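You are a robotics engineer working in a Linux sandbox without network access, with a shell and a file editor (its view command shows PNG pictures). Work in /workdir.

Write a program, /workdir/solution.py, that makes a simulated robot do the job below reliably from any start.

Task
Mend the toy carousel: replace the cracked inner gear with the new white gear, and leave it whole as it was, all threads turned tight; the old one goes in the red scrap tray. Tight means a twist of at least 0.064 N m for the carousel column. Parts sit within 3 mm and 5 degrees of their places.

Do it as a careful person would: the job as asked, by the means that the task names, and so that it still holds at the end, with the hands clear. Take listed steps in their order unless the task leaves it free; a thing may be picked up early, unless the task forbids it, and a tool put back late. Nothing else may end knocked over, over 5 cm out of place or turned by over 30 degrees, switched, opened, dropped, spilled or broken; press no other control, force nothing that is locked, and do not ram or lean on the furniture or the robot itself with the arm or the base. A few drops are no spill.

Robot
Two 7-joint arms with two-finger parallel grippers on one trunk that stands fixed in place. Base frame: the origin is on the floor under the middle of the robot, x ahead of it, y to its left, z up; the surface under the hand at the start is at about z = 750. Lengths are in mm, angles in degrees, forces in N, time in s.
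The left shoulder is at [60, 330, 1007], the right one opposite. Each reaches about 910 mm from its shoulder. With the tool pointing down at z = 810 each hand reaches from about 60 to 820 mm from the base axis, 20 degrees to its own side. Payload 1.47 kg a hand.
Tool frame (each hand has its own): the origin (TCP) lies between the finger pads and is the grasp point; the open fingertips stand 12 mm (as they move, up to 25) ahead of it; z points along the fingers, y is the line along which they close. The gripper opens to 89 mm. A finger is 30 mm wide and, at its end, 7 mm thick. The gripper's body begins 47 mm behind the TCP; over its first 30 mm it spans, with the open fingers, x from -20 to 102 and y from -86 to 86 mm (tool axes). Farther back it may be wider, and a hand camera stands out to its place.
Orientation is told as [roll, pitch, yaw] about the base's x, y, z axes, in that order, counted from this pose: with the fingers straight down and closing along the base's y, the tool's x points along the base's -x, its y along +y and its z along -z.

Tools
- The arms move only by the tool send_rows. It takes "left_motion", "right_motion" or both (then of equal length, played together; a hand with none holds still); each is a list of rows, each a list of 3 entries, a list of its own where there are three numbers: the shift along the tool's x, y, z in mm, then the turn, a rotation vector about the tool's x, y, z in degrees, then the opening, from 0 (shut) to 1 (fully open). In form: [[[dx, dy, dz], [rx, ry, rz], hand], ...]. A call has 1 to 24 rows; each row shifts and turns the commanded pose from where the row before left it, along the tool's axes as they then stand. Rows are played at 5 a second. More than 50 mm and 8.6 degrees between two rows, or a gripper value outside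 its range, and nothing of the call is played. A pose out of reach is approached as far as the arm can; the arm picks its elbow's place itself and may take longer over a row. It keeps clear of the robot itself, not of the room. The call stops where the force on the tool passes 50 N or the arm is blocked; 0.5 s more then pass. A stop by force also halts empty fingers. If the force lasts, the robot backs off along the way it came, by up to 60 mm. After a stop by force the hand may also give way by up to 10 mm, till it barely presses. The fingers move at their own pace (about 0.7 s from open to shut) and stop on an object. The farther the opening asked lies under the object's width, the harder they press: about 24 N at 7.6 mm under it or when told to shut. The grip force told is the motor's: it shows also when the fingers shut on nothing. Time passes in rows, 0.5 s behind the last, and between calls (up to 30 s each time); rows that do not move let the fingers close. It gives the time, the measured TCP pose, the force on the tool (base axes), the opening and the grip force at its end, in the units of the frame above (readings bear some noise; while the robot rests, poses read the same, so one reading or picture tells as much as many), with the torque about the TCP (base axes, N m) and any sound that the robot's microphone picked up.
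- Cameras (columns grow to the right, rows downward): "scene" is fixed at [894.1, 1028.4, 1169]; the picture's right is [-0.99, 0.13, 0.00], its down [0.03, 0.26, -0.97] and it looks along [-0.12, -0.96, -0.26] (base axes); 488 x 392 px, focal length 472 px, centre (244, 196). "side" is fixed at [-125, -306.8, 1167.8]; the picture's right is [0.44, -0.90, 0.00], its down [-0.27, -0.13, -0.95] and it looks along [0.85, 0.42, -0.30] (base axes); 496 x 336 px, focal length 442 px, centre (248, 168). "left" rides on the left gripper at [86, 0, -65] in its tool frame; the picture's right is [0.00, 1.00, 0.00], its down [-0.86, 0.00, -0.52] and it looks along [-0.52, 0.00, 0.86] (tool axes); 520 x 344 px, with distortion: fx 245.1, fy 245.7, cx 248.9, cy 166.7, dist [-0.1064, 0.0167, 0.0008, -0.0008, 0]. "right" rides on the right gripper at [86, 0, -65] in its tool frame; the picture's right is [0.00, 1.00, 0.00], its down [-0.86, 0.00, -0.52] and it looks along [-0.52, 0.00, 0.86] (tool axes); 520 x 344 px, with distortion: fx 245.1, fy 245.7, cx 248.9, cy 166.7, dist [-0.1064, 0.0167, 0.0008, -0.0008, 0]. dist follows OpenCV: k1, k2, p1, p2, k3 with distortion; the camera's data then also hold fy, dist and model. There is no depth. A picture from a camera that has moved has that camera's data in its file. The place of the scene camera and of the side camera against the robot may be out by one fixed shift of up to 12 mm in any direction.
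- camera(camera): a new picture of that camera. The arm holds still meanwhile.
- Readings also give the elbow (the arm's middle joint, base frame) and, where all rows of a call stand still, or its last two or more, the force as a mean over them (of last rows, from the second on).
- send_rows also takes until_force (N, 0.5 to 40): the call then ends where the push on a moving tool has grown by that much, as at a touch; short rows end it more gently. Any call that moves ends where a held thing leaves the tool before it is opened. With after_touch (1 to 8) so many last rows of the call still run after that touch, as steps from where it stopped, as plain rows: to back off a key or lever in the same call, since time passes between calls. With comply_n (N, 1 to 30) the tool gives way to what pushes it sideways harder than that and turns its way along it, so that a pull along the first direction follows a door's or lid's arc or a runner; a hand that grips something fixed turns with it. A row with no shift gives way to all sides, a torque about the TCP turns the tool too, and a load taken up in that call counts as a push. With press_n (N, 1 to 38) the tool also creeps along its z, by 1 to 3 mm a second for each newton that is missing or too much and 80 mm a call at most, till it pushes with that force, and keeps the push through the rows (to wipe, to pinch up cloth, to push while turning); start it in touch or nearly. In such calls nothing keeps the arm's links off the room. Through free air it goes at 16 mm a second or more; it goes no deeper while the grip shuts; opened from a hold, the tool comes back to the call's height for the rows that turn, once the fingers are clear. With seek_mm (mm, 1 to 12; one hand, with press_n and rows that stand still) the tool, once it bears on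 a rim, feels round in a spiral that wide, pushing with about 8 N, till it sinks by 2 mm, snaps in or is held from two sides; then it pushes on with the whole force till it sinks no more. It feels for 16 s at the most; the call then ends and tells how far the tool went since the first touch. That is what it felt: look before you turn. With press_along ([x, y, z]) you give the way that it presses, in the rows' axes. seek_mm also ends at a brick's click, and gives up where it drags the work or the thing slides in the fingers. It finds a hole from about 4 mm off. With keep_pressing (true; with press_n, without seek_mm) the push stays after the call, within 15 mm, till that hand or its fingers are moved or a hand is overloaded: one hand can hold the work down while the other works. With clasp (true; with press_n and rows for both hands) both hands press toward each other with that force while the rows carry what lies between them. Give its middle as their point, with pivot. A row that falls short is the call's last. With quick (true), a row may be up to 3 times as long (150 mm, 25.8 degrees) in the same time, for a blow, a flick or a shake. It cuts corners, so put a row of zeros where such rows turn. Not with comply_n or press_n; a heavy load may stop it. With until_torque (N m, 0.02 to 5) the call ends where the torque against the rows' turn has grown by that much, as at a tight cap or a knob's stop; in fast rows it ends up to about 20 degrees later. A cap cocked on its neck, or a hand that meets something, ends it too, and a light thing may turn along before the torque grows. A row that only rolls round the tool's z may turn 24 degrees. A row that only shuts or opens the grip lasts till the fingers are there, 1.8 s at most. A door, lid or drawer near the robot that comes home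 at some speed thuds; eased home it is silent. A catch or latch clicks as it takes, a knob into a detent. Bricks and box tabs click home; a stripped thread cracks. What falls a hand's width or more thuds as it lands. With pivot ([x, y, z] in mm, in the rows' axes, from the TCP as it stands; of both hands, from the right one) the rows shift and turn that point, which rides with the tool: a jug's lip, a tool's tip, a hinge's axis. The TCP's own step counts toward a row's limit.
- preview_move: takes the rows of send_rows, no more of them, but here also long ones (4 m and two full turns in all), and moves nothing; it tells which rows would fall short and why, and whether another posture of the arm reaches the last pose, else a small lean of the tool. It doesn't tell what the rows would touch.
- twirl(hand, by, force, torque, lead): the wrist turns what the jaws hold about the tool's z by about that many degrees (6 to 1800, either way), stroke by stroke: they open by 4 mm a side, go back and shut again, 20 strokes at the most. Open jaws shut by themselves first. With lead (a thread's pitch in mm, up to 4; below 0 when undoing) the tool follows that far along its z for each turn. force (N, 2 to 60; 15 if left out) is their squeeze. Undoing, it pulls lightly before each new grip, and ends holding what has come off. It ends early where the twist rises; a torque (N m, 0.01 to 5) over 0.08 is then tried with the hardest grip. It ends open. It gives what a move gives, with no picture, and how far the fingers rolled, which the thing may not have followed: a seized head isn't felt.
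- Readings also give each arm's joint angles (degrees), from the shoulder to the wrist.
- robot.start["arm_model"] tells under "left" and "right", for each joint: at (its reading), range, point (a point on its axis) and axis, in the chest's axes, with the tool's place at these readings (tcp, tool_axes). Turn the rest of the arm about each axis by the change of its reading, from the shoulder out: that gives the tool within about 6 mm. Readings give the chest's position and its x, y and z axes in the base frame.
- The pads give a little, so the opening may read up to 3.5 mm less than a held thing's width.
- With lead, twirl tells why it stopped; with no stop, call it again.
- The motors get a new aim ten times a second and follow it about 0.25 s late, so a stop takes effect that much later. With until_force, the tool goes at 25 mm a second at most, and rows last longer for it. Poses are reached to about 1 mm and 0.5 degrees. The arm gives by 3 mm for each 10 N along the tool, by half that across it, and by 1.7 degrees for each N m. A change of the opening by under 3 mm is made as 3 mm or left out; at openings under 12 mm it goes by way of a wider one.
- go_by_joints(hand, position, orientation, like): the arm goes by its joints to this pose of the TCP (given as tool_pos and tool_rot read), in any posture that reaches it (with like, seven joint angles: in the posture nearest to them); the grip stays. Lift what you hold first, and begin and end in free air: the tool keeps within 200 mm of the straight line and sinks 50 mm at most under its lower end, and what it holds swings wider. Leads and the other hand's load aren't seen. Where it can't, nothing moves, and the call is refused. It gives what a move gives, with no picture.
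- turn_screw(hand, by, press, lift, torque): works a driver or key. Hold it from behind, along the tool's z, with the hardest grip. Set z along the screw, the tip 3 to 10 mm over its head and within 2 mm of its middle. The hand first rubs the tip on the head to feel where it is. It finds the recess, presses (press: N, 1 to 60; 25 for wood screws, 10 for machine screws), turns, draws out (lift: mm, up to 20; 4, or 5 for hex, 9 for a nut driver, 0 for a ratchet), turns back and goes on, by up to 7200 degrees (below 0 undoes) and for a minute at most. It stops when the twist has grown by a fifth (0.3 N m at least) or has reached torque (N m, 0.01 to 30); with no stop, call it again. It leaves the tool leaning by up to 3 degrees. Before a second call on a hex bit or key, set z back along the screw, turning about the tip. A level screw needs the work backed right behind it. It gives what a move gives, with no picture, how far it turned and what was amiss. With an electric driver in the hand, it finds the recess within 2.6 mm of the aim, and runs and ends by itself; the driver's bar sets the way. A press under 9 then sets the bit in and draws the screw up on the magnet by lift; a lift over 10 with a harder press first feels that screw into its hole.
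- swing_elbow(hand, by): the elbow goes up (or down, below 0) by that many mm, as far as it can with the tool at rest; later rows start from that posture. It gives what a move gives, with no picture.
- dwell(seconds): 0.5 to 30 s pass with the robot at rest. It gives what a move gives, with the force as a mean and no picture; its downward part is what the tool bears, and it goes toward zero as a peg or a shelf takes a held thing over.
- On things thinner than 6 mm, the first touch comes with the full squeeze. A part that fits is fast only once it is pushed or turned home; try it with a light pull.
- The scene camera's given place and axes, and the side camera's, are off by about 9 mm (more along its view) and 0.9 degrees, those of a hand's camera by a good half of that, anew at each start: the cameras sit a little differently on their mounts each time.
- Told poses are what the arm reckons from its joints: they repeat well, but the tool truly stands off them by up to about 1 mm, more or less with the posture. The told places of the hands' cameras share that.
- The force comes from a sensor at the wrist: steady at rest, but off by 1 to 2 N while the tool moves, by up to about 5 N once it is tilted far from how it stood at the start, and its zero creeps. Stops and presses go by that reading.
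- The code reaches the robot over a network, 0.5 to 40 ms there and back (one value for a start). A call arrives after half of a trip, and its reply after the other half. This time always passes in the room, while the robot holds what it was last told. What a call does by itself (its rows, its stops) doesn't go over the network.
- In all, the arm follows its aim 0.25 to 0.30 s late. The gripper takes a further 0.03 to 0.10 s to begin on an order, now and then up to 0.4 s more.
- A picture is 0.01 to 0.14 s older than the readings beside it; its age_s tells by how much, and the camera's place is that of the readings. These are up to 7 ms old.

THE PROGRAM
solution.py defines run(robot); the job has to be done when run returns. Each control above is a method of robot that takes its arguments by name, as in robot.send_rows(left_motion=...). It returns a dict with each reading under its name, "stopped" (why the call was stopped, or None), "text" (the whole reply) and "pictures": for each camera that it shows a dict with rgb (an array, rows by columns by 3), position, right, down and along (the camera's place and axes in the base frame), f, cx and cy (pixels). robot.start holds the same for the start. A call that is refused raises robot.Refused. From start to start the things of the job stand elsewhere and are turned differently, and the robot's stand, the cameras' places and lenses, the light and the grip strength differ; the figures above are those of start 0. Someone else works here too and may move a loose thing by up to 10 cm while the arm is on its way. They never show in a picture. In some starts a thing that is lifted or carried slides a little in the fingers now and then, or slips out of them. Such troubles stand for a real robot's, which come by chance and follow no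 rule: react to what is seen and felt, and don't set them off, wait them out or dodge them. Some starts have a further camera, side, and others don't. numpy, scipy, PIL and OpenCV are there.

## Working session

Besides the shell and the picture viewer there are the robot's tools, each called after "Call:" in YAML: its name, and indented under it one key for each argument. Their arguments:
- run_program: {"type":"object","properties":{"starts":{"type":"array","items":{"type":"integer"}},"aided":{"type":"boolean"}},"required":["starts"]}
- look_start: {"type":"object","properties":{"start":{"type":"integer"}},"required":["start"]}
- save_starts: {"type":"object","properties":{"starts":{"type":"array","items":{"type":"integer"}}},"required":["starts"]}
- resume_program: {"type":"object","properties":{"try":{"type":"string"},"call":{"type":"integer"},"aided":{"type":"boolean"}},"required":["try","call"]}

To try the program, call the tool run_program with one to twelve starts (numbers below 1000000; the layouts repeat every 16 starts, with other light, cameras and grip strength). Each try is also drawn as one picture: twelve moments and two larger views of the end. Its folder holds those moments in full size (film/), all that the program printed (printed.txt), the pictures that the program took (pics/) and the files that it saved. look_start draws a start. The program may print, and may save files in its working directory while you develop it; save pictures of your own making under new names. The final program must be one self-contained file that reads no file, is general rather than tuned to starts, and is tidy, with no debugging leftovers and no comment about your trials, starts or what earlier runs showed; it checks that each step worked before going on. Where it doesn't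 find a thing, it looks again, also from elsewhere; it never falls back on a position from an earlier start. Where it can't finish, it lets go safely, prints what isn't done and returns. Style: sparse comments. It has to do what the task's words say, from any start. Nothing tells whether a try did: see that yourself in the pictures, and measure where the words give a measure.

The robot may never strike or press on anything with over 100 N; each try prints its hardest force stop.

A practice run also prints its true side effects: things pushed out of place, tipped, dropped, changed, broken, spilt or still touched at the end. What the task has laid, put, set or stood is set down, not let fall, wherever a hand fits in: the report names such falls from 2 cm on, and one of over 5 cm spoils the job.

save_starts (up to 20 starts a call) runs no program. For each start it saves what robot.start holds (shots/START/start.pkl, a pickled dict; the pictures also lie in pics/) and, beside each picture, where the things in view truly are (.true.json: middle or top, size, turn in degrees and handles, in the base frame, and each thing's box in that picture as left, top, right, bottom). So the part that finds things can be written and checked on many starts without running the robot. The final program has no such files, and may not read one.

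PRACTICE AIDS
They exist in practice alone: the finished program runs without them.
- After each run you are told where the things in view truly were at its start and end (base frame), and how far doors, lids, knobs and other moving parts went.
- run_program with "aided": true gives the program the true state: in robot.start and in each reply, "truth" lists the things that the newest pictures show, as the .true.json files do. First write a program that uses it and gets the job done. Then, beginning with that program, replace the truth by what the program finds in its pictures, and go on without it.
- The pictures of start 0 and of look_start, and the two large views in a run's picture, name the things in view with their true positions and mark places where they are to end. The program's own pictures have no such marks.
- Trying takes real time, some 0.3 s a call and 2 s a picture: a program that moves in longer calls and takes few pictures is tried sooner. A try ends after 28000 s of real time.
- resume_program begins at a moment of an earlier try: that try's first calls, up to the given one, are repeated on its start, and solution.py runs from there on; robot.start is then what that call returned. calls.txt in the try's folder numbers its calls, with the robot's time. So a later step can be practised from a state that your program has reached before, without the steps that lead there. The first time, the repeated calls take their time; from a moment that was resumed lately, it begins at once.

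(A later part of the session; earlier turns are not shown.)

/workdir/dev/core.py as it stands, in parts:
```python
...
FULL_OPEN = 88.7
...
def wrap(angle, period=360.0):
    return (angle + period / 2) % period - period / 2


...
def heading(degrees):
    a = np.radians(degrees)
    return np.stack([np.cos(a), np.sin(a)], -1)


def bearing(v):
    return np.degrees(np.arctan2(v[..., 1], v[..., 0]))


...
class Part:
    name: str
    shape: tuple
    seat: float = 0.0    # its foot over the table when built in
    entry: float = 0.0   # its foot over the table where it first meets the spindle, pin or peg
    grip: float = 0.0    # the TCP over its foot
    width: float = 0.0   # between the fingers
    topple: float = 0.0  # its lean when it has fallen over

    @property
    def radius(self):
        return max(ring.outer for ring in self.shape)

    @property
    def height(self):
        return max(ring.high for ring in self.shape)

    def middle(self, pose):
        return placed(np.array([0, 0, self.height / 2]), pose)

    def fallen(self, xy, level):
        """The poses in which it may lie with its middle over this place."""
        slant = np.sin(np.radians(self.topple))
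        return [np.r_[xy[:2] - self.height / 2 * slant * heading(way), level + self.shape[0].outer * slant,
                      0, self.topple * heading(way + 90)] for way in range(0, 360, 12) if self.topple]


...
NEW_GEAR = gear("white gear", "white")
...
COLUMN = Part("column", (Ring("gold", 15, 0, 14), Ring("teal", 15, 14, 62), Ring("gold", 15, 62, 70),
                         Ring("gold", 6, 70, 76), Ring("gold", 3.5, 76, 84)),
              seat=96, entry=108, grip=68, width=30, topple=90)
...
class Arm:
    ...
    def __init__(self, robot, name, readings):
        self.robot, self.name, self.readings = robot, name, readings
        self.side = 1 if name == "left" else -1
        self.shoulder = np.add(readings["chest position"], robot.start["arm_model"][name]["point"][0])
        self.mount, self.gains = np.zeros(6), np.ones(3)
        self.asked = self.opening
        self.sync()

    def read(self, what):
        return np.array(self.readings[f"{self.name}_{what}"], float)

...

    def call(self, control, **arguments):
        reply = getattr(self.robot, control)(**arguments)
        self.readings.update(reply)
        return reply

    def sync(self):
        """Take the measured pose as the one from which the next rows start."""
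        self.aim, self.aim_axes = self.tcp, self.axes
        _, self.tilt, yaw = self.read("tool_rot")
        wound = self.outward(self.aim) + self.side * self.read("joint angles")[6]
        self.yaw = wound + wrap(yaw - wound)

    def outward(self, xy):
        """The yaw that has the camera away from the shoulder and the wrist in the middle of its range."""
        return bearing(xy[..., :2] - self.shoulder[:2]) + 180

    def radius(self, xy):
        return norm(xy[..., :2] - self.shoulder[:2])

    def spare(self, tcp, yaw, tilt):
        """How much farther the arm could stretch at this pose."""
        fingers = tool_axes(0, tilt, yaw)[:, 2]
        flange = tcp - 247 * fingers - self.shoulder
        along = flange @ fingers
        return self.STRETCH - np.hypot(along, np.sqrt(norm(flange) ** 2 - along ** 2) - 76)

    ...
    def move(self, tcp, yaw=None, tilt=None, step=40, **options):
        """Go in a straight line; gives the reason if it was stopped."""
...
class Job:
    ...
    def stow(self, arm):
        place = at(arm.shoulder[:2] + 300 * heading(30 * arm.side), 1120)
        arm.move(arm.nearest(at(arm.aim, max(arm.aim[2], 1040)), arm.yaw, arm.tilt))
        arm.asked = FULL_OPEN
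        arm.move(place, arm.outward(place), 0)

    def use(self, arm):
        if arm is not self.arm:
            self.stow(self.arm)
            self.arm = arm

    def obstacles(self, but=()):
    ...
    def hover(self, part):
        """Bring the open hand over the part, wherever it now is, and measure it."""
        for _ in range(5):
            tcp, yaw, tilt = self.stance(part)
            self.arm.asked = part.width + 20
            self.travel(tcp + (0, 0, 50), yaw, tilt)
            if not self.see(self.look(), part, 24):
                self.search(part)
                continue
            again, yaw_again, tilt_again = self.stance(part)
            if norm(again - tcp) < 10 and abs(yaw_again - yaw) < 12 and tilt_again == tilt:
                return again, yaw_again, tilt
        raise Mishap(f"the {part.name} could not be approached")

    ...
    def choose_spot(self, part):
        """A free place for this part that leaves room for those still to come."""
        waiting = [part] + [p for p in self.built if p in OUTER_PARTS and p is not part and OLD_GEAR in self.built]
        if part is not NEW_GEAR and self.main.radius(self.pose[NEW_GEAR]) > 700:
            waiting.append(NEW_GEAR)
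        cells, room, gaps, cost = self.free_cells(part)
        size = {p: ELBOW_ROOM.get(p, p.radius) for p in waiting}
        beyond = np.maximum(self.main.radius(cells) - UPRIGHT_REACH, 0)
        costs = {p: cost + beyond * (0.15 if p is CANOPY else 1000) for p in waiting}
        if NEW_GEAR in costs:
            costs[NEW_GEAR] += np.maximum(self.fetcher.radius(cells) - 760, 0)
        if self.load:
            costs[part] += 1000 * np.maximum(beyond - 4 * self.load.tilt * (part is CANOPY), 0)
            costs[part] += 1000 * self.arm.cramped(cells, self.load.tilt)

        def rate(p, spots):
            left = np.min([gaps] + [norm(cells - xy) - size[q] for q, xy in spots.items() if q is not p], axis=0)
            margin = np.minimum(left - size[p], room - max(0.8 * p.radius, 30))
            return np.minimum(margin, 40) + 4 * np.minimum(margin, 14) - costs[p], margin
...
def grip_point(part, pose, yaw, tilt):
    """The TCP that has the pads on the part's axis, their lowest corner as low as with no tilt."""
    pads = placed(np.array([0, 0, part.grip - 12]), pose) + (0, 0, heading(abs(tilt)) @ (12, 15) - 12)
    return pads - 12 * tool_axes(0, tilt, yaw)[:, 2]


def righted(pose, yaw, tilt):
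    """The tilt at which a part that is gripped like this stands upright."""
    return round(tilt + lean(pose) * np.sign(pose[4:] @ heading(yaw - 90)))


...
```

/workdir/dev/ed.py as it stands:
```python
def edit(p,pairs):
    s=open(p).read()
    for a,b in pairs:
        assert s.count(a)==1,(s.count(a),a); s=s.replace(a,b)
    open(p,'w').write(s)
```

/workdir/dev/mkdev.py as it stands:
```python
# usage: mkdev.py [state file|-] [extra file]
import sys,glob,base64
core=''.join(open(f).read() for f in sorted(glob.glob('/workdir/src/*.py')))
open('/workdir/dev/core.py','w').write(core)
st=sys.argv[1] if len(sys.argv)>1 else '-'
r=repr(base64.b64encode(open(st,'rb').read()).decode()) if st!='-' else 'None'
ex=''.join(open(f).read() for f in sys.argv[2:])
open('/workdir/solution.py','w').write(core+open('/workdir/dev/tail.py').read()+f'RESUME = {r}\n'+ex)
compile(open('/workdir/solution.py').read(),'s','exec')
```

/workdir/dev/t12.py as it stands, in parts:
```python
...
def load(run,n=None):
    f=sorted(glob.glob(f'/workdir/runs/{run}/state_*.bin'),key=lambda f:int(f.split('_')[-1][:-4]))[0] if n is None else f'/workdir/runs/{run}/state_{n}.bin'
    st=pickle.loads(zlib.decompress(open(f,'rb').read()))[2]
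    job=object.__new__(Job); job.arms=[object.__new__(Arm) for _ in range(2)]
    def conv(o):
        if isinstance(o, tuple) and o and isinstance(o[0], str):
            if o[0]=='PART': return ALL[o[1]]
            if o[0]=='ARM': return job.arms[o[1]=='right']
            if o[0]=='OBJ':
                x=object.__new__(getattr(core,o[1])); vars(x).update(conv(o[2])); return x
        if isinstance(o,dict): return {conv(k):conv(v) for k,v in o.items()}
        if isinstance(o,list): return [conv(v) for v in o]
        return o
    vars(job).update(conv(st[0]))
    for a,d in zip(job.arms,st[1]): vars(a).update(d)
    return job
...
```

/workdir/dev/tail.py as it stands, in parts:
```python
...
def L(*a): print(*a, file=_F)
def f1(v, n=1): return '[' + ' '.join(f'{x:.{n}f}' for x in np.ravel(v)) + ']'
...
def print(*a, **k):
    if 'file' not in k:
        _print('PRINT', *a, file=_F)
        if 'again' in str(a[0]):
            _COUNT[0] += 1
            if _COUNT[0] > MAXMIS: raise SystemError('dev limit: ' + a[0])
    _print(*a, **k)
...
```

```bash
cd /workdir; for s in 142 144; do awk '/DROP fit column/{f=1} f' runs/046_start$s/log.txt | grep -v "spot gold r24" | grep "^>\|see \|PRINT\|DROP" | cut -c1-170 | head -14; done; awk '/DROP fit column/{f=1} f' runs/046_start143/log.txt | grep -v "spot gold r24" | cut -c1-170 | sed -n 12,75p
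```

```text
DROP fit column after 50
PRINT the column slipped out of the fingers; trying again
> back_off
> recover column
> search column
> inspect column
   see column False [660.4 -52.3 766.3 0.0] moved 0.0 ERR [6.4 27.7] true [654.0, -80.0, 765.0] yaw 166.0 tilt 90
> inspect column
   see column False [695.3 -61.4 766.3 0.0] moved 0.0 ERR [41.3 18.6] true [654.0, -80.0, 765.0] yaw 166.0 tilt 90
> inspect column
   see column True [664.0 -39.1 766.0 0.0] moved 0.1 ERR [10.0 40.9] true [654.0, -80.0, 765.0] yaw 166.0 tilt 90
   see column True [664.3 -38.7 765.9 0.0] moved 0.0 ERR [10.3 41.3] true [654.0, -80.0, 765.0] yaw 166.0 tilt 90
> fetch column
> grasp column
DROP fit column after 70
PRINT the column slipped out of the fingers; trying again
> back_off
> recover column
> search column
> inspect column
   see column False [574.4 -130.7 749.9 44.7] moved 0.0 ERR [-58.6 -23.7] true [633.0, -107.0, 765.0] yaw -56.0 tilt 90
> inspect column
   see column False [620.5 -139.8 764.7 0.0] moved 0.0 ERR [-12.5 -32.8] true [633.0, -107.0, 765.0] yaw -56.0 tilt 90
> inspect column
   see column True [598.1 -130.5 764.5 0.0] moved 0.1 ERR [-34.9 -23.5] true [633.0, -107.0, 765.0] yaw -56.0 tilt 90
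   see column True [598.4 -130.4 764.4 0.0] moved 0.1 ERR [-34.6 -23.4] true [633.0, -107.0, 765.0] yaw -56.0 tilt 90
> fetch column
> grasp column
#471 t574 l6  p[564.1 257.5 880.6] r[-0.1 0.0 172.1] F[0.5 0.6 0.4] T[-0.080 0.070 0.010] w88.9 f0.1  
#472 t575 l1  p[563.9 257.7 880.6] r[-0.1 0.0 172.3] F[0.4 0.7 0.3] T[-0.100 0.060 0.010] w88.9 f0.0  
#473 pic left
   see column False [501.1 266.2 765.5 0.0] moved 0.0 ERR [-92.9 -31.8] true [594.0, 298.0, 765.0] yaw -37.0 tilt 90
> inspect column
#474 t580 l6  p[564.2 257.7 879.7] r[-0.1 0.0 -148.0] F[0.3 0.3 0.1] T[-0.040 0.050 0.010] w88.9 f0.1  
#475 t581 l1  p[564.2 257.2 879.8] r[-0.1 0.0 -148.2] F[0.3 0.0 0.0] T[0.010 0.050 0.010] w88.9 f0.1  
#476 pic left
   see column False [583.0 271.8 765.1 0.0] moved 0.0 ERR [-11.0 -26.2] true [594.0, 298.0, 765.0] yaw -37.0 tilt 90
#477 t588 l7  p[562.7 257.3 1150.2] r[0.1 0.3 -148.1] F[0.6 0.4 -0.6] T[-0.060 0.090 0.010] w88.6 f0.1  
#478 t590 l7  p[523.6 262.9 1150.6] r[-0.4 31.1 171.6] F[0.4 0.5 0.1] T[-0.060 0.060 -0.020] w88.9 f0.0  
#479 t590 l1  p[523.6 263.2 1150.5] r[-0.4 31.0 171.8] F[0.4 0.2 0.4] T[-0.030 0.080 0.010] w88.9 f0.1  
#480 pic left
> inspect column
#481 t592 l6  p[591.5 295.0 920.5] r[0.1 -0.2 176.6] F[1.0 0.1 0.2] T[-0.010 0.150 0.010] w88.9 f0.0  
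#482 t594 l2  p[591.2 294.1 880.7] r[0.1 0.0 176.0] F[0.4 0.0 0.1] T[0.010 0.060 0.010] w88.9 f0.1  
#483 t594 l1  p[591.4 294.7 880.8] r[0.1 0.1 176.0] F[0.4 -0.2 0.3] T[0.040 0.060 0.020] w88.9 f0.0  
#484 pic left
   see column True [568.5 264.4 764.4 0.0] moved 0.1 ERR [-25.5 -33.6] true [594.0, 298.0, 765.0] yaw -37.0 tilt 90
#485 t600 l1  p[590.7 294.4 894.2] r[0.1 0.1 176.0] F[0.4 0.4 0.5] T[-0.060 0.070 0.010] w88.6 f0.0  
#486 t601 l1  p[593.8 297.7 894.5] r[0.1 0.1 176.5] F[0.2 0.0 0.3] T[0.010 0.050 0.020] w88.9 f0.2  
#487 t601 l1  p[593.6 297.6 894.4] r[0.1 0.1 176.5] F[0.1 -0.1 0.3] T[0.020 0.030 0.010] w88.9 f0.1  
#488 pic left
   see column True [568.5 264.1 764.3 0.0] moved 0.1 ERR [-25.5 -33.9] true [594.0, 298.0, 765.0] yaw -37.0 tilt 90
> fetch column
> grasp column
> hover column
#489 t607 l8  p[604.9 313.2 883.7] r[0.0 -0.2 -126.2] F[0.7 0.4 0.1] T[-0.060 0.120 0.020] w49.7 f0.1  
#490 t609 l4  p[604.1 313.0 830.2] r[0.1 -25.1 -126.2] F[-0.1 0.1 -0.2] T[0.000 -0.010 0.020] w49.7 f0.1  
#491 t610 l1  p[604.4 313.1 830.7] r[0.1 -25.1 -126.2] F[0.5 0.1 0.2] T[0.010 0.060 -0.010] w49.7 f0.0  
#492 pic left
   see column True [568.2 263.4 764.6 0.0] moved 0.7 ERR [-25.8 -34.6] true [594.0, 298.0, 765.0] yaw -37.0 tilt 90
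#493 t610 l1  p[605.1 312.4 830.8] r[0.1 -25.1 -126.8] F[0.3 0.5 0.3] T[-0.040 0.030 0.020] w49.7 f0.0  
#494 t613 l10 until_force=4 p[605.6 312.6 781.1] r[0.2 -25.1 -126.8] F[0.2 0.0 0.5] T[0.040 0.000 0.000] w49.7 f0.1  
#495 t614 l1  p[605.4 312.7 780.8] r[0.1 -25.1 -126.7] F[0.3 0.1 0.4] T[0.010 0.020 0.000] w49.7 f0.1  
#496 pic left
     spot gold r8 [568.6 263.6 764.9 0.0 -72.2 53.7] score 0.71 0.1s
   see column True [568.6 263.6 764.9 0.0] moved 0.4 ERR [-25.4 -34.4] true [594.0, 298.0, 765.0] yaw -37.0 tilt 90
#497 t615 l1  p[604.9 311.9 781.1] r[0.2 -25.1 -126.7] F[0.3 -0.1 0.3] T[0.040 0.030 -0.010] w49.7 f0.2  
#498 t616 l1  p[604.6 313.1 781.2] r[-0.4 -24.5 -126.5] F[0.1 0.6 0.4] T[-0.060 -0.010 0.030] w49.7 f0.1  
#499 t616 l1  p[605.5 312.6 780.9] r[0.2 -25.1 -126.8] F[0.7 0.1 0.4] T[0.010 0.070 -0.010] w49.7 f0.2  
#500 t617 l1  p[605.5 312.6 781.0] r[0.2 -25.1 -126.7] F[0.6 0.2 0.4] T[-0.020 0.050 0.010] w29.9 f27.7  
#501 t619 l3  p[605.6 313.4 805.9] r[0.1 -25.0 -126.7] F[0.3 -0.1 0.1] T[0.070 0.000 -0.010] w29.9 f27.8  
> set_down
#502 t634 l4  p[605.7 313.0 921.7] r[0.3 -0.2 -126.8] F[0.4 0.0 0.0] T[0.000 0.050 0.010] w29.9 f27.7  
#503 t638 l11  p[540.0 545.0 921.1] r[-0.2 65.0 -176.7] F[0.2 0.4 -0.2] T[-0.030 0.080 0.000] w29.9 f28.1  
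#504 t640 l4  p[540.5 545.5 839.3] r[-0.4 64.9 -176.9] F[0.7 0.3 -0.1] T[-0.030 0.120 0.020] w29.9 f28.0  
#505 t641 l1  p[540.4 545.3 839.6] r[-0.4 64.9 -176.9] F[0.7 0.1 0.0] T[-0.020 0.120 0.040] w29.9 f28.1  
#506 pic left
  other light button
   INHAND column true-model(tool) [0.9 0.4 0.1] tilt 0 model lean 0.2
#507 t644 l12 until_force=3 p[540.5 545.0 810.8] r[-0.4 64.9 -176.9] F[0.5 0.3 0.7] T[-0.030 0.050 0.020] w29.9 f27.7 STOP TOUCH as was asked; the commanded pose now lies
#508 t645 l1  p[539.9 545.8 810.7] r[-0.4 64.9 -176.9] F[0.5 0.5 0.3] T[-0.040 0.070 -0.020] w47.9 f0.1  
#509 t645 l1  p[539.5 545.4 836.0] r[0.7 65.1 -176.1] F[0.7 0.7 0.3] T[-0.060 0.090 -0.040] w47.9 f0.1  
#510 t646 l1  p[539.7 545.4 860.1] r[0.8 65.0 -176.0] F[0.3 0.4 0.4] T[-0.030 0.070 0.000] w47.9 f0.0  
#511 t647 l1  p[539.9 545.5 860.1] r[0.7 65.0 -176.1] F[0.2 0.4 0.6] T[-0.040 0.090 0.000] w47.9 f0.0  
#512 pic left
   see column True [556.9 546.4 749.9 -49.8] moved 0.5 ERR [-0.1 0.4] true [557.0, 546.0, 792.0] yaw -110.0 tilt 0
> grasp column
> hover column
#513 t649 l1  p[540.1 545.8 867.9] r[0.8 65.1 -176.0] F[0.3 0.5 0.2] T[-0.040 0.040 -0.020] w50.8 f0.1  
#514 t652 l9  p[556.9 547.3 869.9] r[-0.3 0.2 -176.5] F[0.6 -0.2 0.6] T[0.010 0.100 0.010] w50.8 f0.0  
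#515 t652 l1  p[557.1 546.6 868.2] r[-0.1 0.0 -176.5] F[0.4 -0.3 0.4] T[0.040 0.070 0.010] w50.8 f0.1  
#516 pic left
```

```bash
cd /workdir; awk '/^#516 pic/{f=1} f' runs/046_start143/log.txt | grep -v "spot gold r24" | cut -c1-170 | head -60; cat > dev/t59.py <<'E'
from t12 import *
for run,foot,mid in (('046_start142',(664.3,-38.7),(654,-80)),('046_start144',(598.4,-130.4),(633,-107))):
    f=sorted(glob.glob(f'/workdir/runs/{run}/state_*.bin'),key=lambda f:int(f.split('_')[-1][:-4]))[-1]
    j=load(run,int(f.split('_')[-1][:-4])); way=bearing(np.subtract(mid,foot))
    pose=np.r_[foot,765,0,90*heading(way+90)]; print(run,'way',way,'outward',j.main.outward(pose))
    for arm in j.arms:
        for k in (90,270):
            turn=np.clip(wrap(bearing(pose[4:])+k-arm.outward(pose)),-165,165); yaw=arm.outward(pose)+turn
            for tilt in (-25,-15,0,25):
                tcp=grip_point(COLUMN,pose,yaw,tilt); print(arm.name,round(turn),tilt,righted(pose,yaw,tilt),round(arm.spare(tcp+(0,0,30),yaw,tilt)),round(arm.radius(tcp)))
E
cd dev; python t59.py
```

```text
#516 pic left
  other tub lid
   see column True [557.1 546.0 749.8 -49.8] moved 0.4 ERR [0.1 0.0] true [557.0, 546.0, 792.0] yaw -110.0 tilt 0
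#517 t654 l1  p[557.0 546.6 868.2] r[0.0 0.0 -176.5] F[0.2 0.0 0.4] T[0.010 0.030 0.010] w50.8 f0.1  
#518 t657 l11 until_force=4 p[557.1 546.2 817.6] r[0.0 0.0 -176.5] F[0.6 1.0 -0.1] T[-0.150 0.090 0.020] w50.8 f0.0  
#519 t658 l1  p[557.1 546.2 817.5] r[0.0 0.0 -176.5] F[0.4 0.7 0.2] T[-0.110 0.070 0.010] w50.8 f0.1  
#520 pic left
  other storage tub
     spot gold r8 [556.5 546.0 750.1 -49.8 0.0 0.0] score 0.54 0.1s
   see column True [556.5 546.0 750.1 -49.8] moved 0.7 ERR [-0.5 0.0] true [557.0, 546.0, 792.0] yaw -110.0 tilt 0
#521 t658 l1  p[556.6 545.5 817.4] r[-0.1 0.0 -176.6] F[0.3 0.0 0.3] T[-0.020 0.050 0.010] w50.8 f0.0  
#522 t659 l1  p[556.5 547.1 817.4] r[0.0 0.0 -176.5] F[0.1 0.0 0.0] T[-0.020 0.020 0.010] w50.8 f0.0  
#523 t660 l1  p[556.8 545.3 817.5] r[-0.1 0.0 -176.5] F[0.4 0.7 -0.2] T[-0.110 0.060 0.010] w50.8 f0.2  
#524 t661 l1  p[556.8 545.4 817.5] r[-0.1 0.0 -176.5] F[0.5 0.7 -0.4] T[-0.060 0.090 0.010] w29.9 f27.6  
#525 t662 l3  p[556.4 545.5 842.6] r[-0.1 0.0 -176.6] F[0.4 0.0 -0.2] T[-0.010 0.060 0.010] w29.9 f27.7  
> line_up column
#526 t664 l4  p[555.0 545.7 967.4] r[0.0 0.3 -176.4] F[0.2 0.5 -0.5] T[-0.080 0.040 0.010] w29.9 f27.9  left hand out of reach, approached as far as the arm can: row 4 (r
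#527 t666 l16  p[515.4 471.7 971.3] r[0.3 0.1 -127.2] F[0.5 0.3 -0.2] T[-0.050 0.090 0.010] w29.9 f28.1  left hand out of reach, approached as far as the arm can: row 8 (
PRINT the hand did not get where it was sent (out of reach); trying again
> back_off
#528 t667 l1  p[513.1 472.4 978.2] r[0.3 0.1 -127.2] F[0.8 -0.1 -0.1] T[0.010 0.130 0.010] w29.9 f27.9  left hand out of reach, approached as far as the arm can: row 1 (r
PRINT the hand did not get where it was sent (out of reach); trying again
> back_off
#529 t668 l1  p[511.5 472.2 985.5] r[0.3 0.6 -127.7] F[0.6 0.3 -0.1] T[-0.050 0.100 0.010] w29.9 f28.3  left hand out of reach, approached as far as the arm can: row 1 (r
PRINT the hand did not get where it was sent (out of reach); trying again
> back_off
#530 t669 l1  p[510.1 472.9 993.2] r[0.3 0.6 -127.7] F[0.0 0.2 -0.2] T[-0.030 0.000 0.010] w29.9 f28.1  left hand out of reach, approached as far as the arm can: row 1 (r
> give_up
> back_off
#531 t670 l1  p[508.0 473.0 1000.2] r[0.3 1.1 -128.2] F[0.1 0.8 -0.2] T[-0.110 0.030 0.010] w29.9 f27.4  left hand out of reach, approached as far as the arm can: row 1 (
#532 t675 l24 until_force=3 p[508.6 473.5 927.9] r[0.3 0.6 -128.2] F[0.0 0.3 0.0] T[-0.050 0.000 0.010] w29.9 f28.2  
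#533 t680 l24 until_force=3 p[509.7 474.0 856.0] r[0.3 0.6 -128.2] F[0.1 0.3 -0.1] T[-0.050 0.020 0.010] w29.9 f28.2  
#534 t684 l24 until_force=3 p[510.2 474.4 817.8] r[0.3 0.6 -128.2] F[0.4 0.4 0.2] T[-0.070 0.110 0.010] w29.9 f28.1 STOP TOUCH as was asked; the commanded pose now lies o
#535 t685 l1  p[510.2 474.4 817.8] r[0.3 0.6 -128.2] F[0.3 0.5 0.3] T[-0.080 0.060 0.010] w47.5 f0.1  
#536 t686 l1  p[509.9 474.5 842.7] r[0.0 0.8 -128.1] F[0.0 0.2 0.4] T[-0.020 0.010 0.010] w47.5 f0.1  
#537 t686 l1  p[510.0 474.0 867.6] r[-0.1 0.9 -128.1] F[0.6 -0.1 0.6] T[0.000 0.110 0.010] w47.5 f0.1  
> stow left
#538 t688 l5  p[509.1 475.1 994.7] r[0.1 0.9 -128.6] F[0.9 0.5 0.1] T[-0.070 0.150 0.010] w47.5 f0.1  left hand out of reach, approached as far as the arm can: row 4 (row
#539 t690 l6  p[320.0 479.7 1119.4] r[0.4 0.1 -150.0] F[0.6 0.3 0.2] T[-0.050 0.110 0.010] w88.9 f0.0  
PRINT Stopped: the hand did not get where it was sent (out of reach).
PRINT Not done: fit the column; fit the canopy
046_start142 way -104.00359630364592 outward 148.6087952387715
left -73 -25 65 -58 729
left -73 -15 75 -37 728
left -73 0 90 -9 727
left -73 25 115 24 725
left 107 -25 -115 24 725
left 107 -15 -105 13 726
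left 107 0 -90 -9 727
left 107 25 -65 -58 729
right -130 -25 65 138 634
right -130 -15 75 118 635
right -130 0 90 80 637
right -130 25 115 8 640
right 50 -25 -115 8 640
right 50 -15 -105 38 638
right 50 0 -90 80 637
right 50 25 -65 138 634
046_start144 way 34.07051199781961 outward 139.47063314709231
left 75 -25 65 -53 727
left 75 -15 75 -34 726
left 75 0 90 -8 725
left 75 25 115 22 724
left -105 -25 -115 22 724
left -105 -15 -105 12 724
left -105 0 -90 -8 725
left -105 25 -65 -53 727
right 14 -25 65 -27 634
right 14 -15 75 19 632
right 14 0 90 88 629
right 14 25 115 190 624
right -165 -25 -115 189 624
right -165 -15 -105 152 626
right -165 0 -90 88 629
right -165 25 -65 -26 634
```

```bash
cd /workdir; grep "^#52[678]" runs/046_start143/log.txt | cut -c90-420; grep -c "out of reach" runs/0[34]*/log.txt | grep -v ":0" | head -20; head -3 runs/046_start143/calls.txt | cut -c1-200
```

```text
] w29.9 f27.9  left hand out of reach, approached as far as the arm can: row 4 (row 4: joint 6 at its end (1 is at the shoulder); short by 12.0 mm and 0.0 degrees)
0] w29.9 f28.1  left hand out of reach, approached as far as the arm can: row 8 (row 8: joint 6, 7 at its end (1 is at the shoulder); short by 12.0 mm and 7.0 degrees)
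] w29.9 f27.9  left hand out of reach, approached as far as the arm can: row 1 (row 1: joint 6, 7 at its end (1 is at the shoulder); short by 18.0 mm and 1.0 degrees)
runs/034_start23/log.txt:1
runs/037_start74/log.txt:1
runs/040_start112/log.txt:1
runs/046_start142/log.txt:1
runs/046_start143/log.txt:11
runs/046_start144/log.txt:1
1 2.8 s send_rows
2 7.6 s send_rows
3 8.4 s send_rows
```

View /workdir/runs/046_start143/film.png

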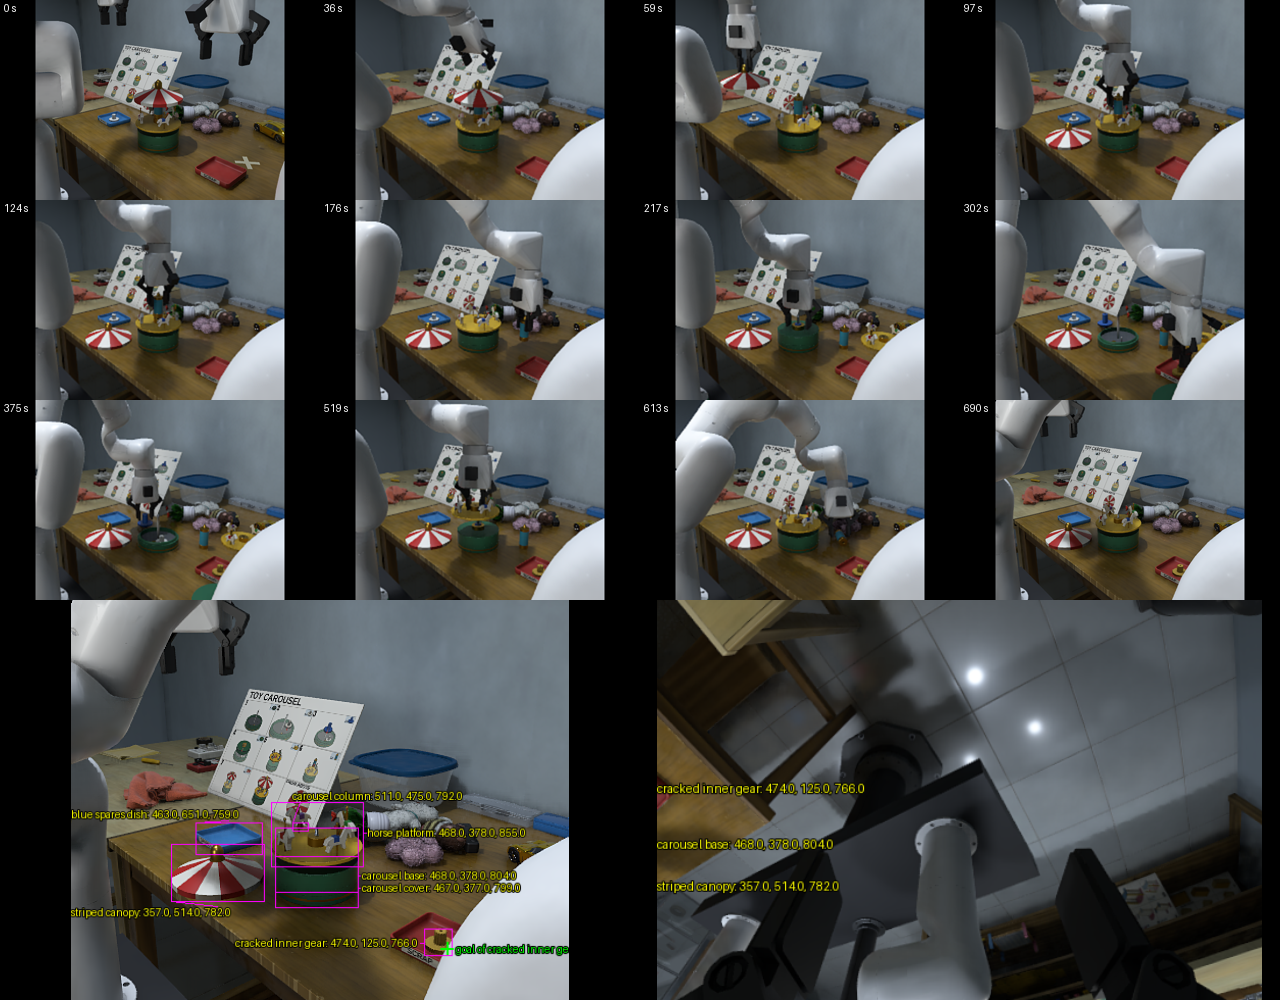

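```bash
cd /workdir; ls runs/046_start143/state_*; cat > dev/x1.py <<'E'
def EXPERIMENT(robot):
    job = Job(robot); arm = job.arm; arm.asked = 18; arm.sync()
    show = lambda: L('ELB', arm.read('elbow'), arm.read('joint angles'))
    show()
    arm.move(np.array([555, 545.7, 980.]), arm.yaw, 0); show()
    L(arm.call('swing_elbow', hand=arm.name, by=300)['text'][:300]); show(); arm.sync()
    arm.move(np.array([555, 545.7, 980.]), arm.yaw, 0); show()
    arm.move(np.array([468, 378, 980.]), arm.outward(np.array([468, 378])) + 110, 0); show()
E
f=$(ls runs/046_start143/state_* | sort -t_ -k3 -n | tail -1); python dev/mkdev.py $f dev/x1.py
```

```text
runs/046_start143/state_148.bin
runs/046_start143/state_170.bin
runs/046_start143/state_192.bin
runs/046_start143/state_217.bin
runs/046_start143/state_252.bin
runs/046_start143/state_302.bin
runs/046_start143/state_32.bin
runs/046_start143/state_345.bin
runs/046_start143/state_392.bin
runs/046_start143/state_439.bin
runs/046_start143/state_53.bin
```

Call:
resume_program:
  try: "046_start143"
  call: 525
  aided: true

```text
start 143: the program ran to its end; ended at 668 s after 4 calls; force stops 0; side effects: carousel column is still touched; picture: runs/047_start143/film.png
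truly, at the start (base frame, mm): carousel base middle [468.0, 378.0, 804.0], turned -113.0 degrees; white gear middle [463.0, 651.0, 766.0], turned -92.0 degrees; carousel cover middle [468.0, 378.0, 799.0], turned -113.0 degrees; horse platform middle [468.0, 378.0, 855.0], turned -113.0 degrees; striped canopy middle [468.0, 378.0, 941.0], turned -113.0 degrees; carousel column middle [468.0, 378.0, 888.0], turned -113.0 degrees; scrap tray top [478.0, 125.0, 754.0], turned -87.0 degrees; red scrap tray middle [478.0, 125.0, 759.0], turned -87.0 degrees; blue spares dish middle [463.0, 651.0, 759.0], turned -92.0 degrees
truly, at the end (base frame, mm): carousel base middle [468.0, 378.0, 804.0], turned -113.0 degrees; white gear middle [454.0, 344.0, 782.0], turned -63.0 degrees; carousel cover middle [467.0, 377.0, 799.0], turned -111.0 degrees; horse platform middle [468.0, 378.0, 855.0], turned -99.0 degrees; striped canopy middle [357.0, 514.0, 782.0], turned -88.0 degrees; carousel column middle [516.0, 472.0, 948.0], turned -61.0 degrees; cracked inner gear middle [474.0, 125.0, 766.0], turned 154.0 degrees; scrap tray top [478.0, 125.0, 754.0], turned -87.0 degrees; artificial plant middle [683.0, 484.0, 781.0], turned -129.0 degrees; blue spares dish middle [463.0, 651.0, 759.0], turned -92.0 degrees; plush flower middle [692.0, 351.0, 768.0]; striped plush pig middle [784.0, 349.0, 776.0]; plush puppy middle [840.0, 481.0, 768.0]; drive stick middle [812.0, 296.0, 787.0], turned to -0.0 degrees (shut 0.0, open 25.0); carousel leaflet middle [713.0, 785.0, 883.0], turned -88.0 degrees; red scrap tray middle [478.0, 125.0, 759.0], turned -87.0 degrees
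truly, parts that move: drive stick turns from 0 (shut) to 25 (open) degrees: -0 at the start, -0 to -0 on the way, -0 at the end; front wheels turns from 0 (shut) to 360 (open) degrees: 0 at the start, 0 to 0 on the way, 0 at the end; rear wheels turns from 0 (shut) to 360 (open) degrees: 0 at the start, 0 to 0 on the way, 0 at the end
```

```bash
cd /workdir; cut -c1-330 runs/047_start143/log.txt
```

```text
ELB [ 337.   376.9 1105. ] [-1.000e-01  6.570e+01 -6.140e+01  6.020e+01 -1.257e+02 -7.990e+01
  1.327e+02]
#440 t664 l4  p[553.9 546.1 967.8] r[0.2 0.1 -176.6] F[0.2 0.1 -0.7] T[-0.030 0.030 0.010] w29.9 f28.3  left hand out of reach, approached as far as the arm can: row 4 (row 4: joint 6 at its end (1 is at the shoulder); short by 12.0 mm and 0.0 degrees)
ELB [ 314.9  441.8 1111.2] [ -18.1   60.7  -31.    26.7 -152.9  -95.8  151.9]
#441 t665 swing_elbowl hand=left by=300 p[554.0 545.8 967.6] r[0.2 0.1 -176.7] F[0.5 0.1 -0.4] T[-0.020 0.080 0.010] w29.9 f27.6  
time_s: 665.1
left_tool_pos: [554.0, 545.8, 967.6]
left_tool_rot: [0.2, 0.1, -176.7]
left_force: [0.5, 0.1, -0.4]
left_ft_torque: [-0.02, 0.08, 0.01]
left_grip_width: 29.9
left_finger_force: 27.6
left_joint angles: [-18.0, 60.7, -31.1, 26.7, -152.9, -95.8, 151.8]
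left_elbow: [315.9, 442.0, 1111.0]
l
ELB [ 315.9  442.  1111. ] [ -18.    60.7  -31.1   26.7 -152.9  -95.8  151.8]
#442 t666 l1  p[552.6 545.5 971.2] r[0.2 0.1 -176.7] F[-0.1 0.4 -0.3] T[-0.060 -0.010 0.010] w29.9 f27.8  left hand out of reach, approached as far as the arm can: row 1 (row 1: joint 6 at its end (1 is at the shoulder); short by 8.0 mm and 0.0 degrees)
ELB [ 315.1  440.9 1114.1] [ -18.1   60.   -29.9   27.2 -154.   -95.8  152. ]
#443 t668 l16  p[515.2 472.0 974.1] r[0.3 0.4 -127.3] F[0.7 0.4 -0.3] T[-0.060 0.110 0.010] w29.9 f27.9  left hand out of reach, approached as far as the arm can: row 8 (row 8: joint 6, 7 at its end (1 is at the shoulder); short by 11.0 mm and 7.0 degrees)
ELB [ 316.3  285.7 1153. ] [  21.3   59.9  -88.8   77.9 -119.4  -94.6  175.2]
```

```bash
cd /workdir; cat > dev/x1.py <<'E'
def EXPERIMENT(robot):
    job = Job(robot); arm = job.arm; arm.asked = FULL_OPEN; arm.sync()
    show = lambda: L('ELB', arm.read('elbow'), f1(arm.read('joint angles')))
    show()
    try:
        L(arm.call('go_by_joints', hand=arm.name, position=list(map(float, arm.tcp)), orientation=list(map(float, arm.read('tool_rot'))), like=[51.1, -17.7, -13.4, 104.9, -4.0, 92.3, 0])['text'][:100]); show(); arm.sync()
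    except robot.Refused as e: L('REFUSED', e)
    arm.move(np.array([555, 545.7, 980.]), 183, 0); show()
    arm.move(np.array([468, 378, 980.]), arm.outward(np.array([468, 378])) + 110, 0); show()
E
python dev/mkdev.py runs/046_start143/state_439.bin dev/x1.py
```

```text
(no output)
```

Call:
resume_program:
  try: "046_start143"
  call: 539

```text
start 143: the program ran to its end; ended at 703 s after 3 calls; force stops 0; side effects: none; picture: runs/048_start143/film.png
truly, at the start (base frame, mm): carousel base middle [468.0, 378.0, 804.0], turned -113.0 degrees; white gear middle [463.0, 651.0, 766.0], turned -92.0 degrees; carousel cover middle [468.0, 378.0, 799.0], turned -113.0 degrees; horse platform middle [468.0, 378.0, 855.0], turned -113.0 degrees; striped canopy middle [468.0, 378.0, 941.0], turned -113.0 degrees; carousel column middle [468.0, 378.0, 888.0], turned -113.0 degrees; scrap tray top [478.0, 125.0, 754.0], turned -87.0 degrees; red scrap tray middle [478.0, 125.0, 759.0], turned -87.0 degrees; blue spares dish middle [463.0, 651.0, 759.0], turned -92.0 degrees
truly, at the end (base frame, mm): carousel base middle [468.0, 378.0, 804.0], turned -113.0 degrees; carousel cover middle [467.0, 377.0, 799.0], turned -111.0 degrees; horse platform middle [468.0, 378.0, 855.0], turned -99.0 degrees; striped canopy middle [357.0, 514.0, 782.0], turned -88.0 degrees; carousel column middle [511.0, 475.0, 792.0], turned -62.0 degrees; cracked inner gear middle [474.0, 125.0, 766.0], turned 154.0 degrees; scrap tray top [478.0, 125.0, 754.0], turned -87.0 degrees; plush flower middle [692.0, 351.0, 768.0]; artificial plant middle [683.0, 484.0, 781.0], turned -129.0 degrees; red scrap tray middle [478.0, 125.0, 759.0], turned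 -87.0 degrees; blue spares dish middle [463.0, 651.0, 759.0], turned -92.0 degrees; striped plush pig middle [784.0, 349.0, 776.0]; drive stick middle [812.0, 296.0, 787.0], turned to -0.0 degrees (shut 0.0, open 25.0); remote control middle [841.0, 329.0, 761.0], turned -136.0 degrees; plush puppy middle [840.0, 481.0, 768.0]
truly, parts that move: drive stick turns from 0 (shut) to 25 (open) degrees: -0 at the start, -0 to -0 on the way, -0 at the end
```

```bash
cd /workdir; cut -c1-430 runs/048_start143/log.txt
```

```text
ELB [ 178.   258.9 1271. ] [51.1 30.5 -115.3 99.1 -152.3 -94.6 144.6]
#440 t696 go_by_jointsl hand=left position=[320.0, 479.6, 1119.4] orientation=[0.4, 0.1, -150.0] like=[51.1, -17.7, -13.4, 104.9, -4.0, 92.3, 0] p[320.3 479.5 1119.9] r[0.3 0.0 -150.0] F[0.6 0.0 0.4] T[-0.010 0.090 0.010] w88.9 f0.0  
time_s: 696.5
left_tool_pos: [320.3, 479.5, 1119.9]
left_tool_rot: [0.3, 0.0, -150.0]
left_force: [0
ELB [ -84.   420.  1252.1] [22.6 -43.0 -31.9 120.6 -21.0 97.1 25.4]
#441 t699 l8  p[554.9 545.4 980.6] r[0.0 0.2 -176.8] F[0.6 0.3 -0.1] T[-0.050 0.100 0.010] w88.9 f0.0  
ELB [ 204.   303.9 1265.9] [28.5 23.3 -61.9 98.1 21.7 71.5 -35.2]
#442 t702 l16  p[468.1 377.7 980.2] r[0.4 0.0 -63.2] F[0.5 0.1 0.7] T[-0.030 0.080 0.000] w88.9 f0.1  
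ELB [ 107.1  148.  1238. ] [90.4 42.2 -113.1 124.8 39.2 77.7 77.7]
```

```bash
cd /workdir; PYTHONPATH=dev python - <<'E'
from ed import edit
edit('src/e_arm.py',[('''        self.asked = self.opening
        self.sync()
''','''        self.asked = self.opening
        self.posture = self.read("joint angles")[:6].tolist() + [0.0]
        self.sync()
'''),
('''    def call(self, control, **arguments):''','''    @property
    def flipped(self):
        """Whether the wrist is bent the other way, as a steep tilt can leave it."""
        return self.read("joint angles")[5] * self.posture[5] < 0

    def call(self, control, **arguments):''')])
edit('src/f_job.py',[('''        arm.move(place, arm.outward(place), 0)

''','''        arm.move(place, arm.outward(place), 0)
        if arm.flipped:
            arm.call("go_by_joints", hand=arm.name, position=place.tolist(),
                     orientation=[0.0, 0.0, float(wrap(arm.outward(place)))], like=arm.posture)
            arm.sync()

'''),
('''        """Bring the open hand over the part, wherever it now is, and measure it."""
''','''        """Bring the open hand over the part, wherever it now is, and measure it."""
        if self.arm.flipped:
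            self.stow(self.arm)
'''),
('''        if NEW_GEAR in costs:
''','''        if COLUMN in costs:  # it may topple and roll, and must stay within reach
            costs[COLUMN] += 0.25 * np.maximum(self.main.radius(cells) - 600, 0) + 0.3 * np.maximum(80 - room, 0)
        if NEW_GEAR in costs:
''')])
E
awk 'length>120' src/*.py; cp dev/core.py /tmp/core_old.py; cd dev; R=$(ls -d ../runs/042_* ../runs/046_start14[1234]); python t12.py $R > /tmp/old.txt; cd ..; python dev/mkdev.py - dev/x_drop2.py; cd dev; python t12.py $R > /tmp/new.txt; paste -d'\n' /tmp/old.txt /tmp/new.txt | cut -c10-
```

```text
129 1 plat(383,50) g36 r24 cove(383,730) g38 r22 cano(703,186) g38 r17 colu(543,706) g40 r57 driv(367,490) g41 r46
129 1 cano(383,50) g32 r20 plat(703,186) g42 r21 cove(375,730) g41 r22 driv(367,490) g41 r46 colu(519,714) g41 r81
130 2 cove(376,-61) g21 r1 plat(712,275) g19 r3 cano(832,403) g10 r-5 driv(496,75) g46 r27 whit(488,-149) g41 r51 colu(496,-37) g21 r42
130 2 cove(376,-61) g21 r1 plat(712,275) g19 r3 cano(832,403) g10 r-5 driv(496,75) g46 r27 whit(488,-149) g41 r51 colu(496,-37) g21 r42
131 3 plat(369,-114) g14 r-1 cove(673,254) g10 r-2 cano(657,-106) g27 r12 driv(465,-218) g32 r29 colu(761,350) g28 r46 whit(497,86) g22 r34
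131 3 cano(657,-106) g27 r12 plat(369,-114) g14 r-1 cove(673,254) g10 r-2 driv(465,-218) g32 r29 whit(761,350) g28 r42 colu(497,86) g22 r39
132 4 cano(659,90) g39 r44 plat(499,-22) g31 r15 cove(667,-334) g41 r25 colu(555,-422) g41 r61 driv(395,-126) g37 r48 whit(339,-222) g45 r50
132 4 cano(659,90) g39 r44 plat(499,-22) g31 r15 cove(667,-334) g44 r25 colu(555,-430) g46 r67 driv(395,-126) g37 r48 whit(339,-222) g45 r50
133 5 plat(615,438) g20 r4 cano(599,-226) g7 r-8 cove(607,614) g30 r-3 whit(655,278) g35 r49 driv(759,230) g32 r34 colu(607,-26) g40 r61
133 5 plat(615,438) g20 r4 cano(599,-226) g7 r-8 cove(607,614) g30 r-3 driv(759,230) g32 r34 whit(607,-26) g40 r57 colu(655,278) g35 r53
134 6 cano(384,-238) g35 r19 plat(600,-462) g21 r6 cove(736,-366) g21 r7 driv(696,-238) g27 r27 whit(456,-110) g35 r41 colu(632,82) g32 r47
134 6 cano(392,-222) g33 r18 plat(600,-462) g21 r6 cove(736,-366) g21 r7 driv(696,-238) g27 r27 whit(632,82) g32 r43 colu(464,-350) g35 r47
135 7 plat(620,443) g16 r0 cano(596,-229) g0 r-12 cove(596,283) g15 r-2 driv(588,27) g25 r31 colu(676,3) g23 r103 whit(756,451) g28 r45
135 7 plat(620,443) g16 r0 cano(596,-229) g0 r-12 cove(596,283) g15 r-2 driv(676,3) g21 r89 colu(588,27) g25 r44 whit(756,451) g28 r45
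136 8 plat(391,-126) g18 r3 cano(695,-118) g10 r12 cove(751,226) g33 r24 driv(575,-38) g28 r60 whit(527,50) g27 r32 colu(471,-22) g23 r48
136 8 plat(391,-126) g18 r3 cano(695,-118) g10 r12 cove(751,226) g33 r24 driv(575,-38) g22 r60 whit(527,50) g25 r32 colu(487,-30) g22 r66
137 9 cove(601,-125) g33 r18 plat(657,227) g19 r0 cano(809,347) g35 r15 driv(305,-117) g31 r31 colu(425,-229) g34 r49 whit(465,35) g43 r50
137 9 cano(809,347) g35 r15 cove(601,-125) g33 r18 plat(657,227) g19 r0 colu(465,35) g43 r55 whit(305,-117) g33 r40 driv(425,-237) g40 r35
138 10 cano(705,-366) g32 r13 plat(497,-110) g28 r17 cove(441,-294) g28 r18 whit(353,-198) g28 r41 colu(705,-198) g24 r43 driv(577,-454) g41 r44
138 10 cove(497,-118) g27 r29 plat(425,-278) g30 r20 cano(705,-366) g32 r13 driv(713,-190) g33 r23 colu(585,-462) g42 r58 whit(545,2) g17 r31
139 11 cano(742,-33) g15 r1 plat(318,-201) g18 r2 cove(678,167) g28 r12 driv(406,-89) g32 r36 whit(766,279) g41 r48 colu(574,-137) g40 r73
139 11 cano(742,-33) g15 r1 plat(678,167) g21 r6 cove(318,-201) g24 r8 colu(406,-97) g34 r54 driv(574,-145) g46 r65 whit(766,279) g34 r48
140 12 cano(606,376) g26 r11 cove(470,488) g26 r13 plat(270,936) g16 r8 driv(262,752) g43 r55 colu(422,696) g42 r81
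140 12 cano(606,376) g26 r11 cove(470,488) g26 r13 plat(270,936) g16 r8 driv(262,752) g43 r55 colu(422,696) g42 r81
141 13 cano(377,51) g25 r8 cove(553,275) g26 r22 plat(705,187) g30 r6 driv(361,531) g41 r43 colu(537,483) g42 r57
141 13 cano(377,51) g25 r8 cove(553,275) g26 r22 plat(705,187) g30 r6 driv(537,483) g40 r43 colu(369,531) g40 r65
142 14 plat(395,-89) g24 r11 cove(691,15) g8 r6 cano(675,-145) g7 r-10 driv(459,31) g26 r28 colu(763,343) g27 r44 whit(739,247) g30 r63
142 14 plat(395,-89) g24 r11 cove(691,15) g8 r6 cano(675,-145) g7 r-10 colu(467,39) g27 r42 whit(763,343) g27 r40 driv(739,247) g28 r54
143 15 cano(708,50) g41 r-4 plat(364,514) g15 r0 cove(588,242) g22 r12 driv(524,522) g41 r44 colu(724,202) g40 r55
143 15 cano(364,522) g14 r-4 cove(588,242) g22 r12 plat(708,50) g43 r0 driv(724,202) g38 r41 colu(532,530) g41 r65
144 0 cove(640,181) g29 r15 cano(816,357) g12 r-6 plat(344,-139) g17 r1 driv(424,13) g54 r18 whit(592,-131) g19 r54 colu(720,77) g29 r91
144 0 cano(816,357) g12 r-6 plat(344,-139) g17 r1 cove(640,181) g29 r15 driv(592,-131) g17 r45 whit(720,77) g29 r86 colu(424,13) g56 r32
```

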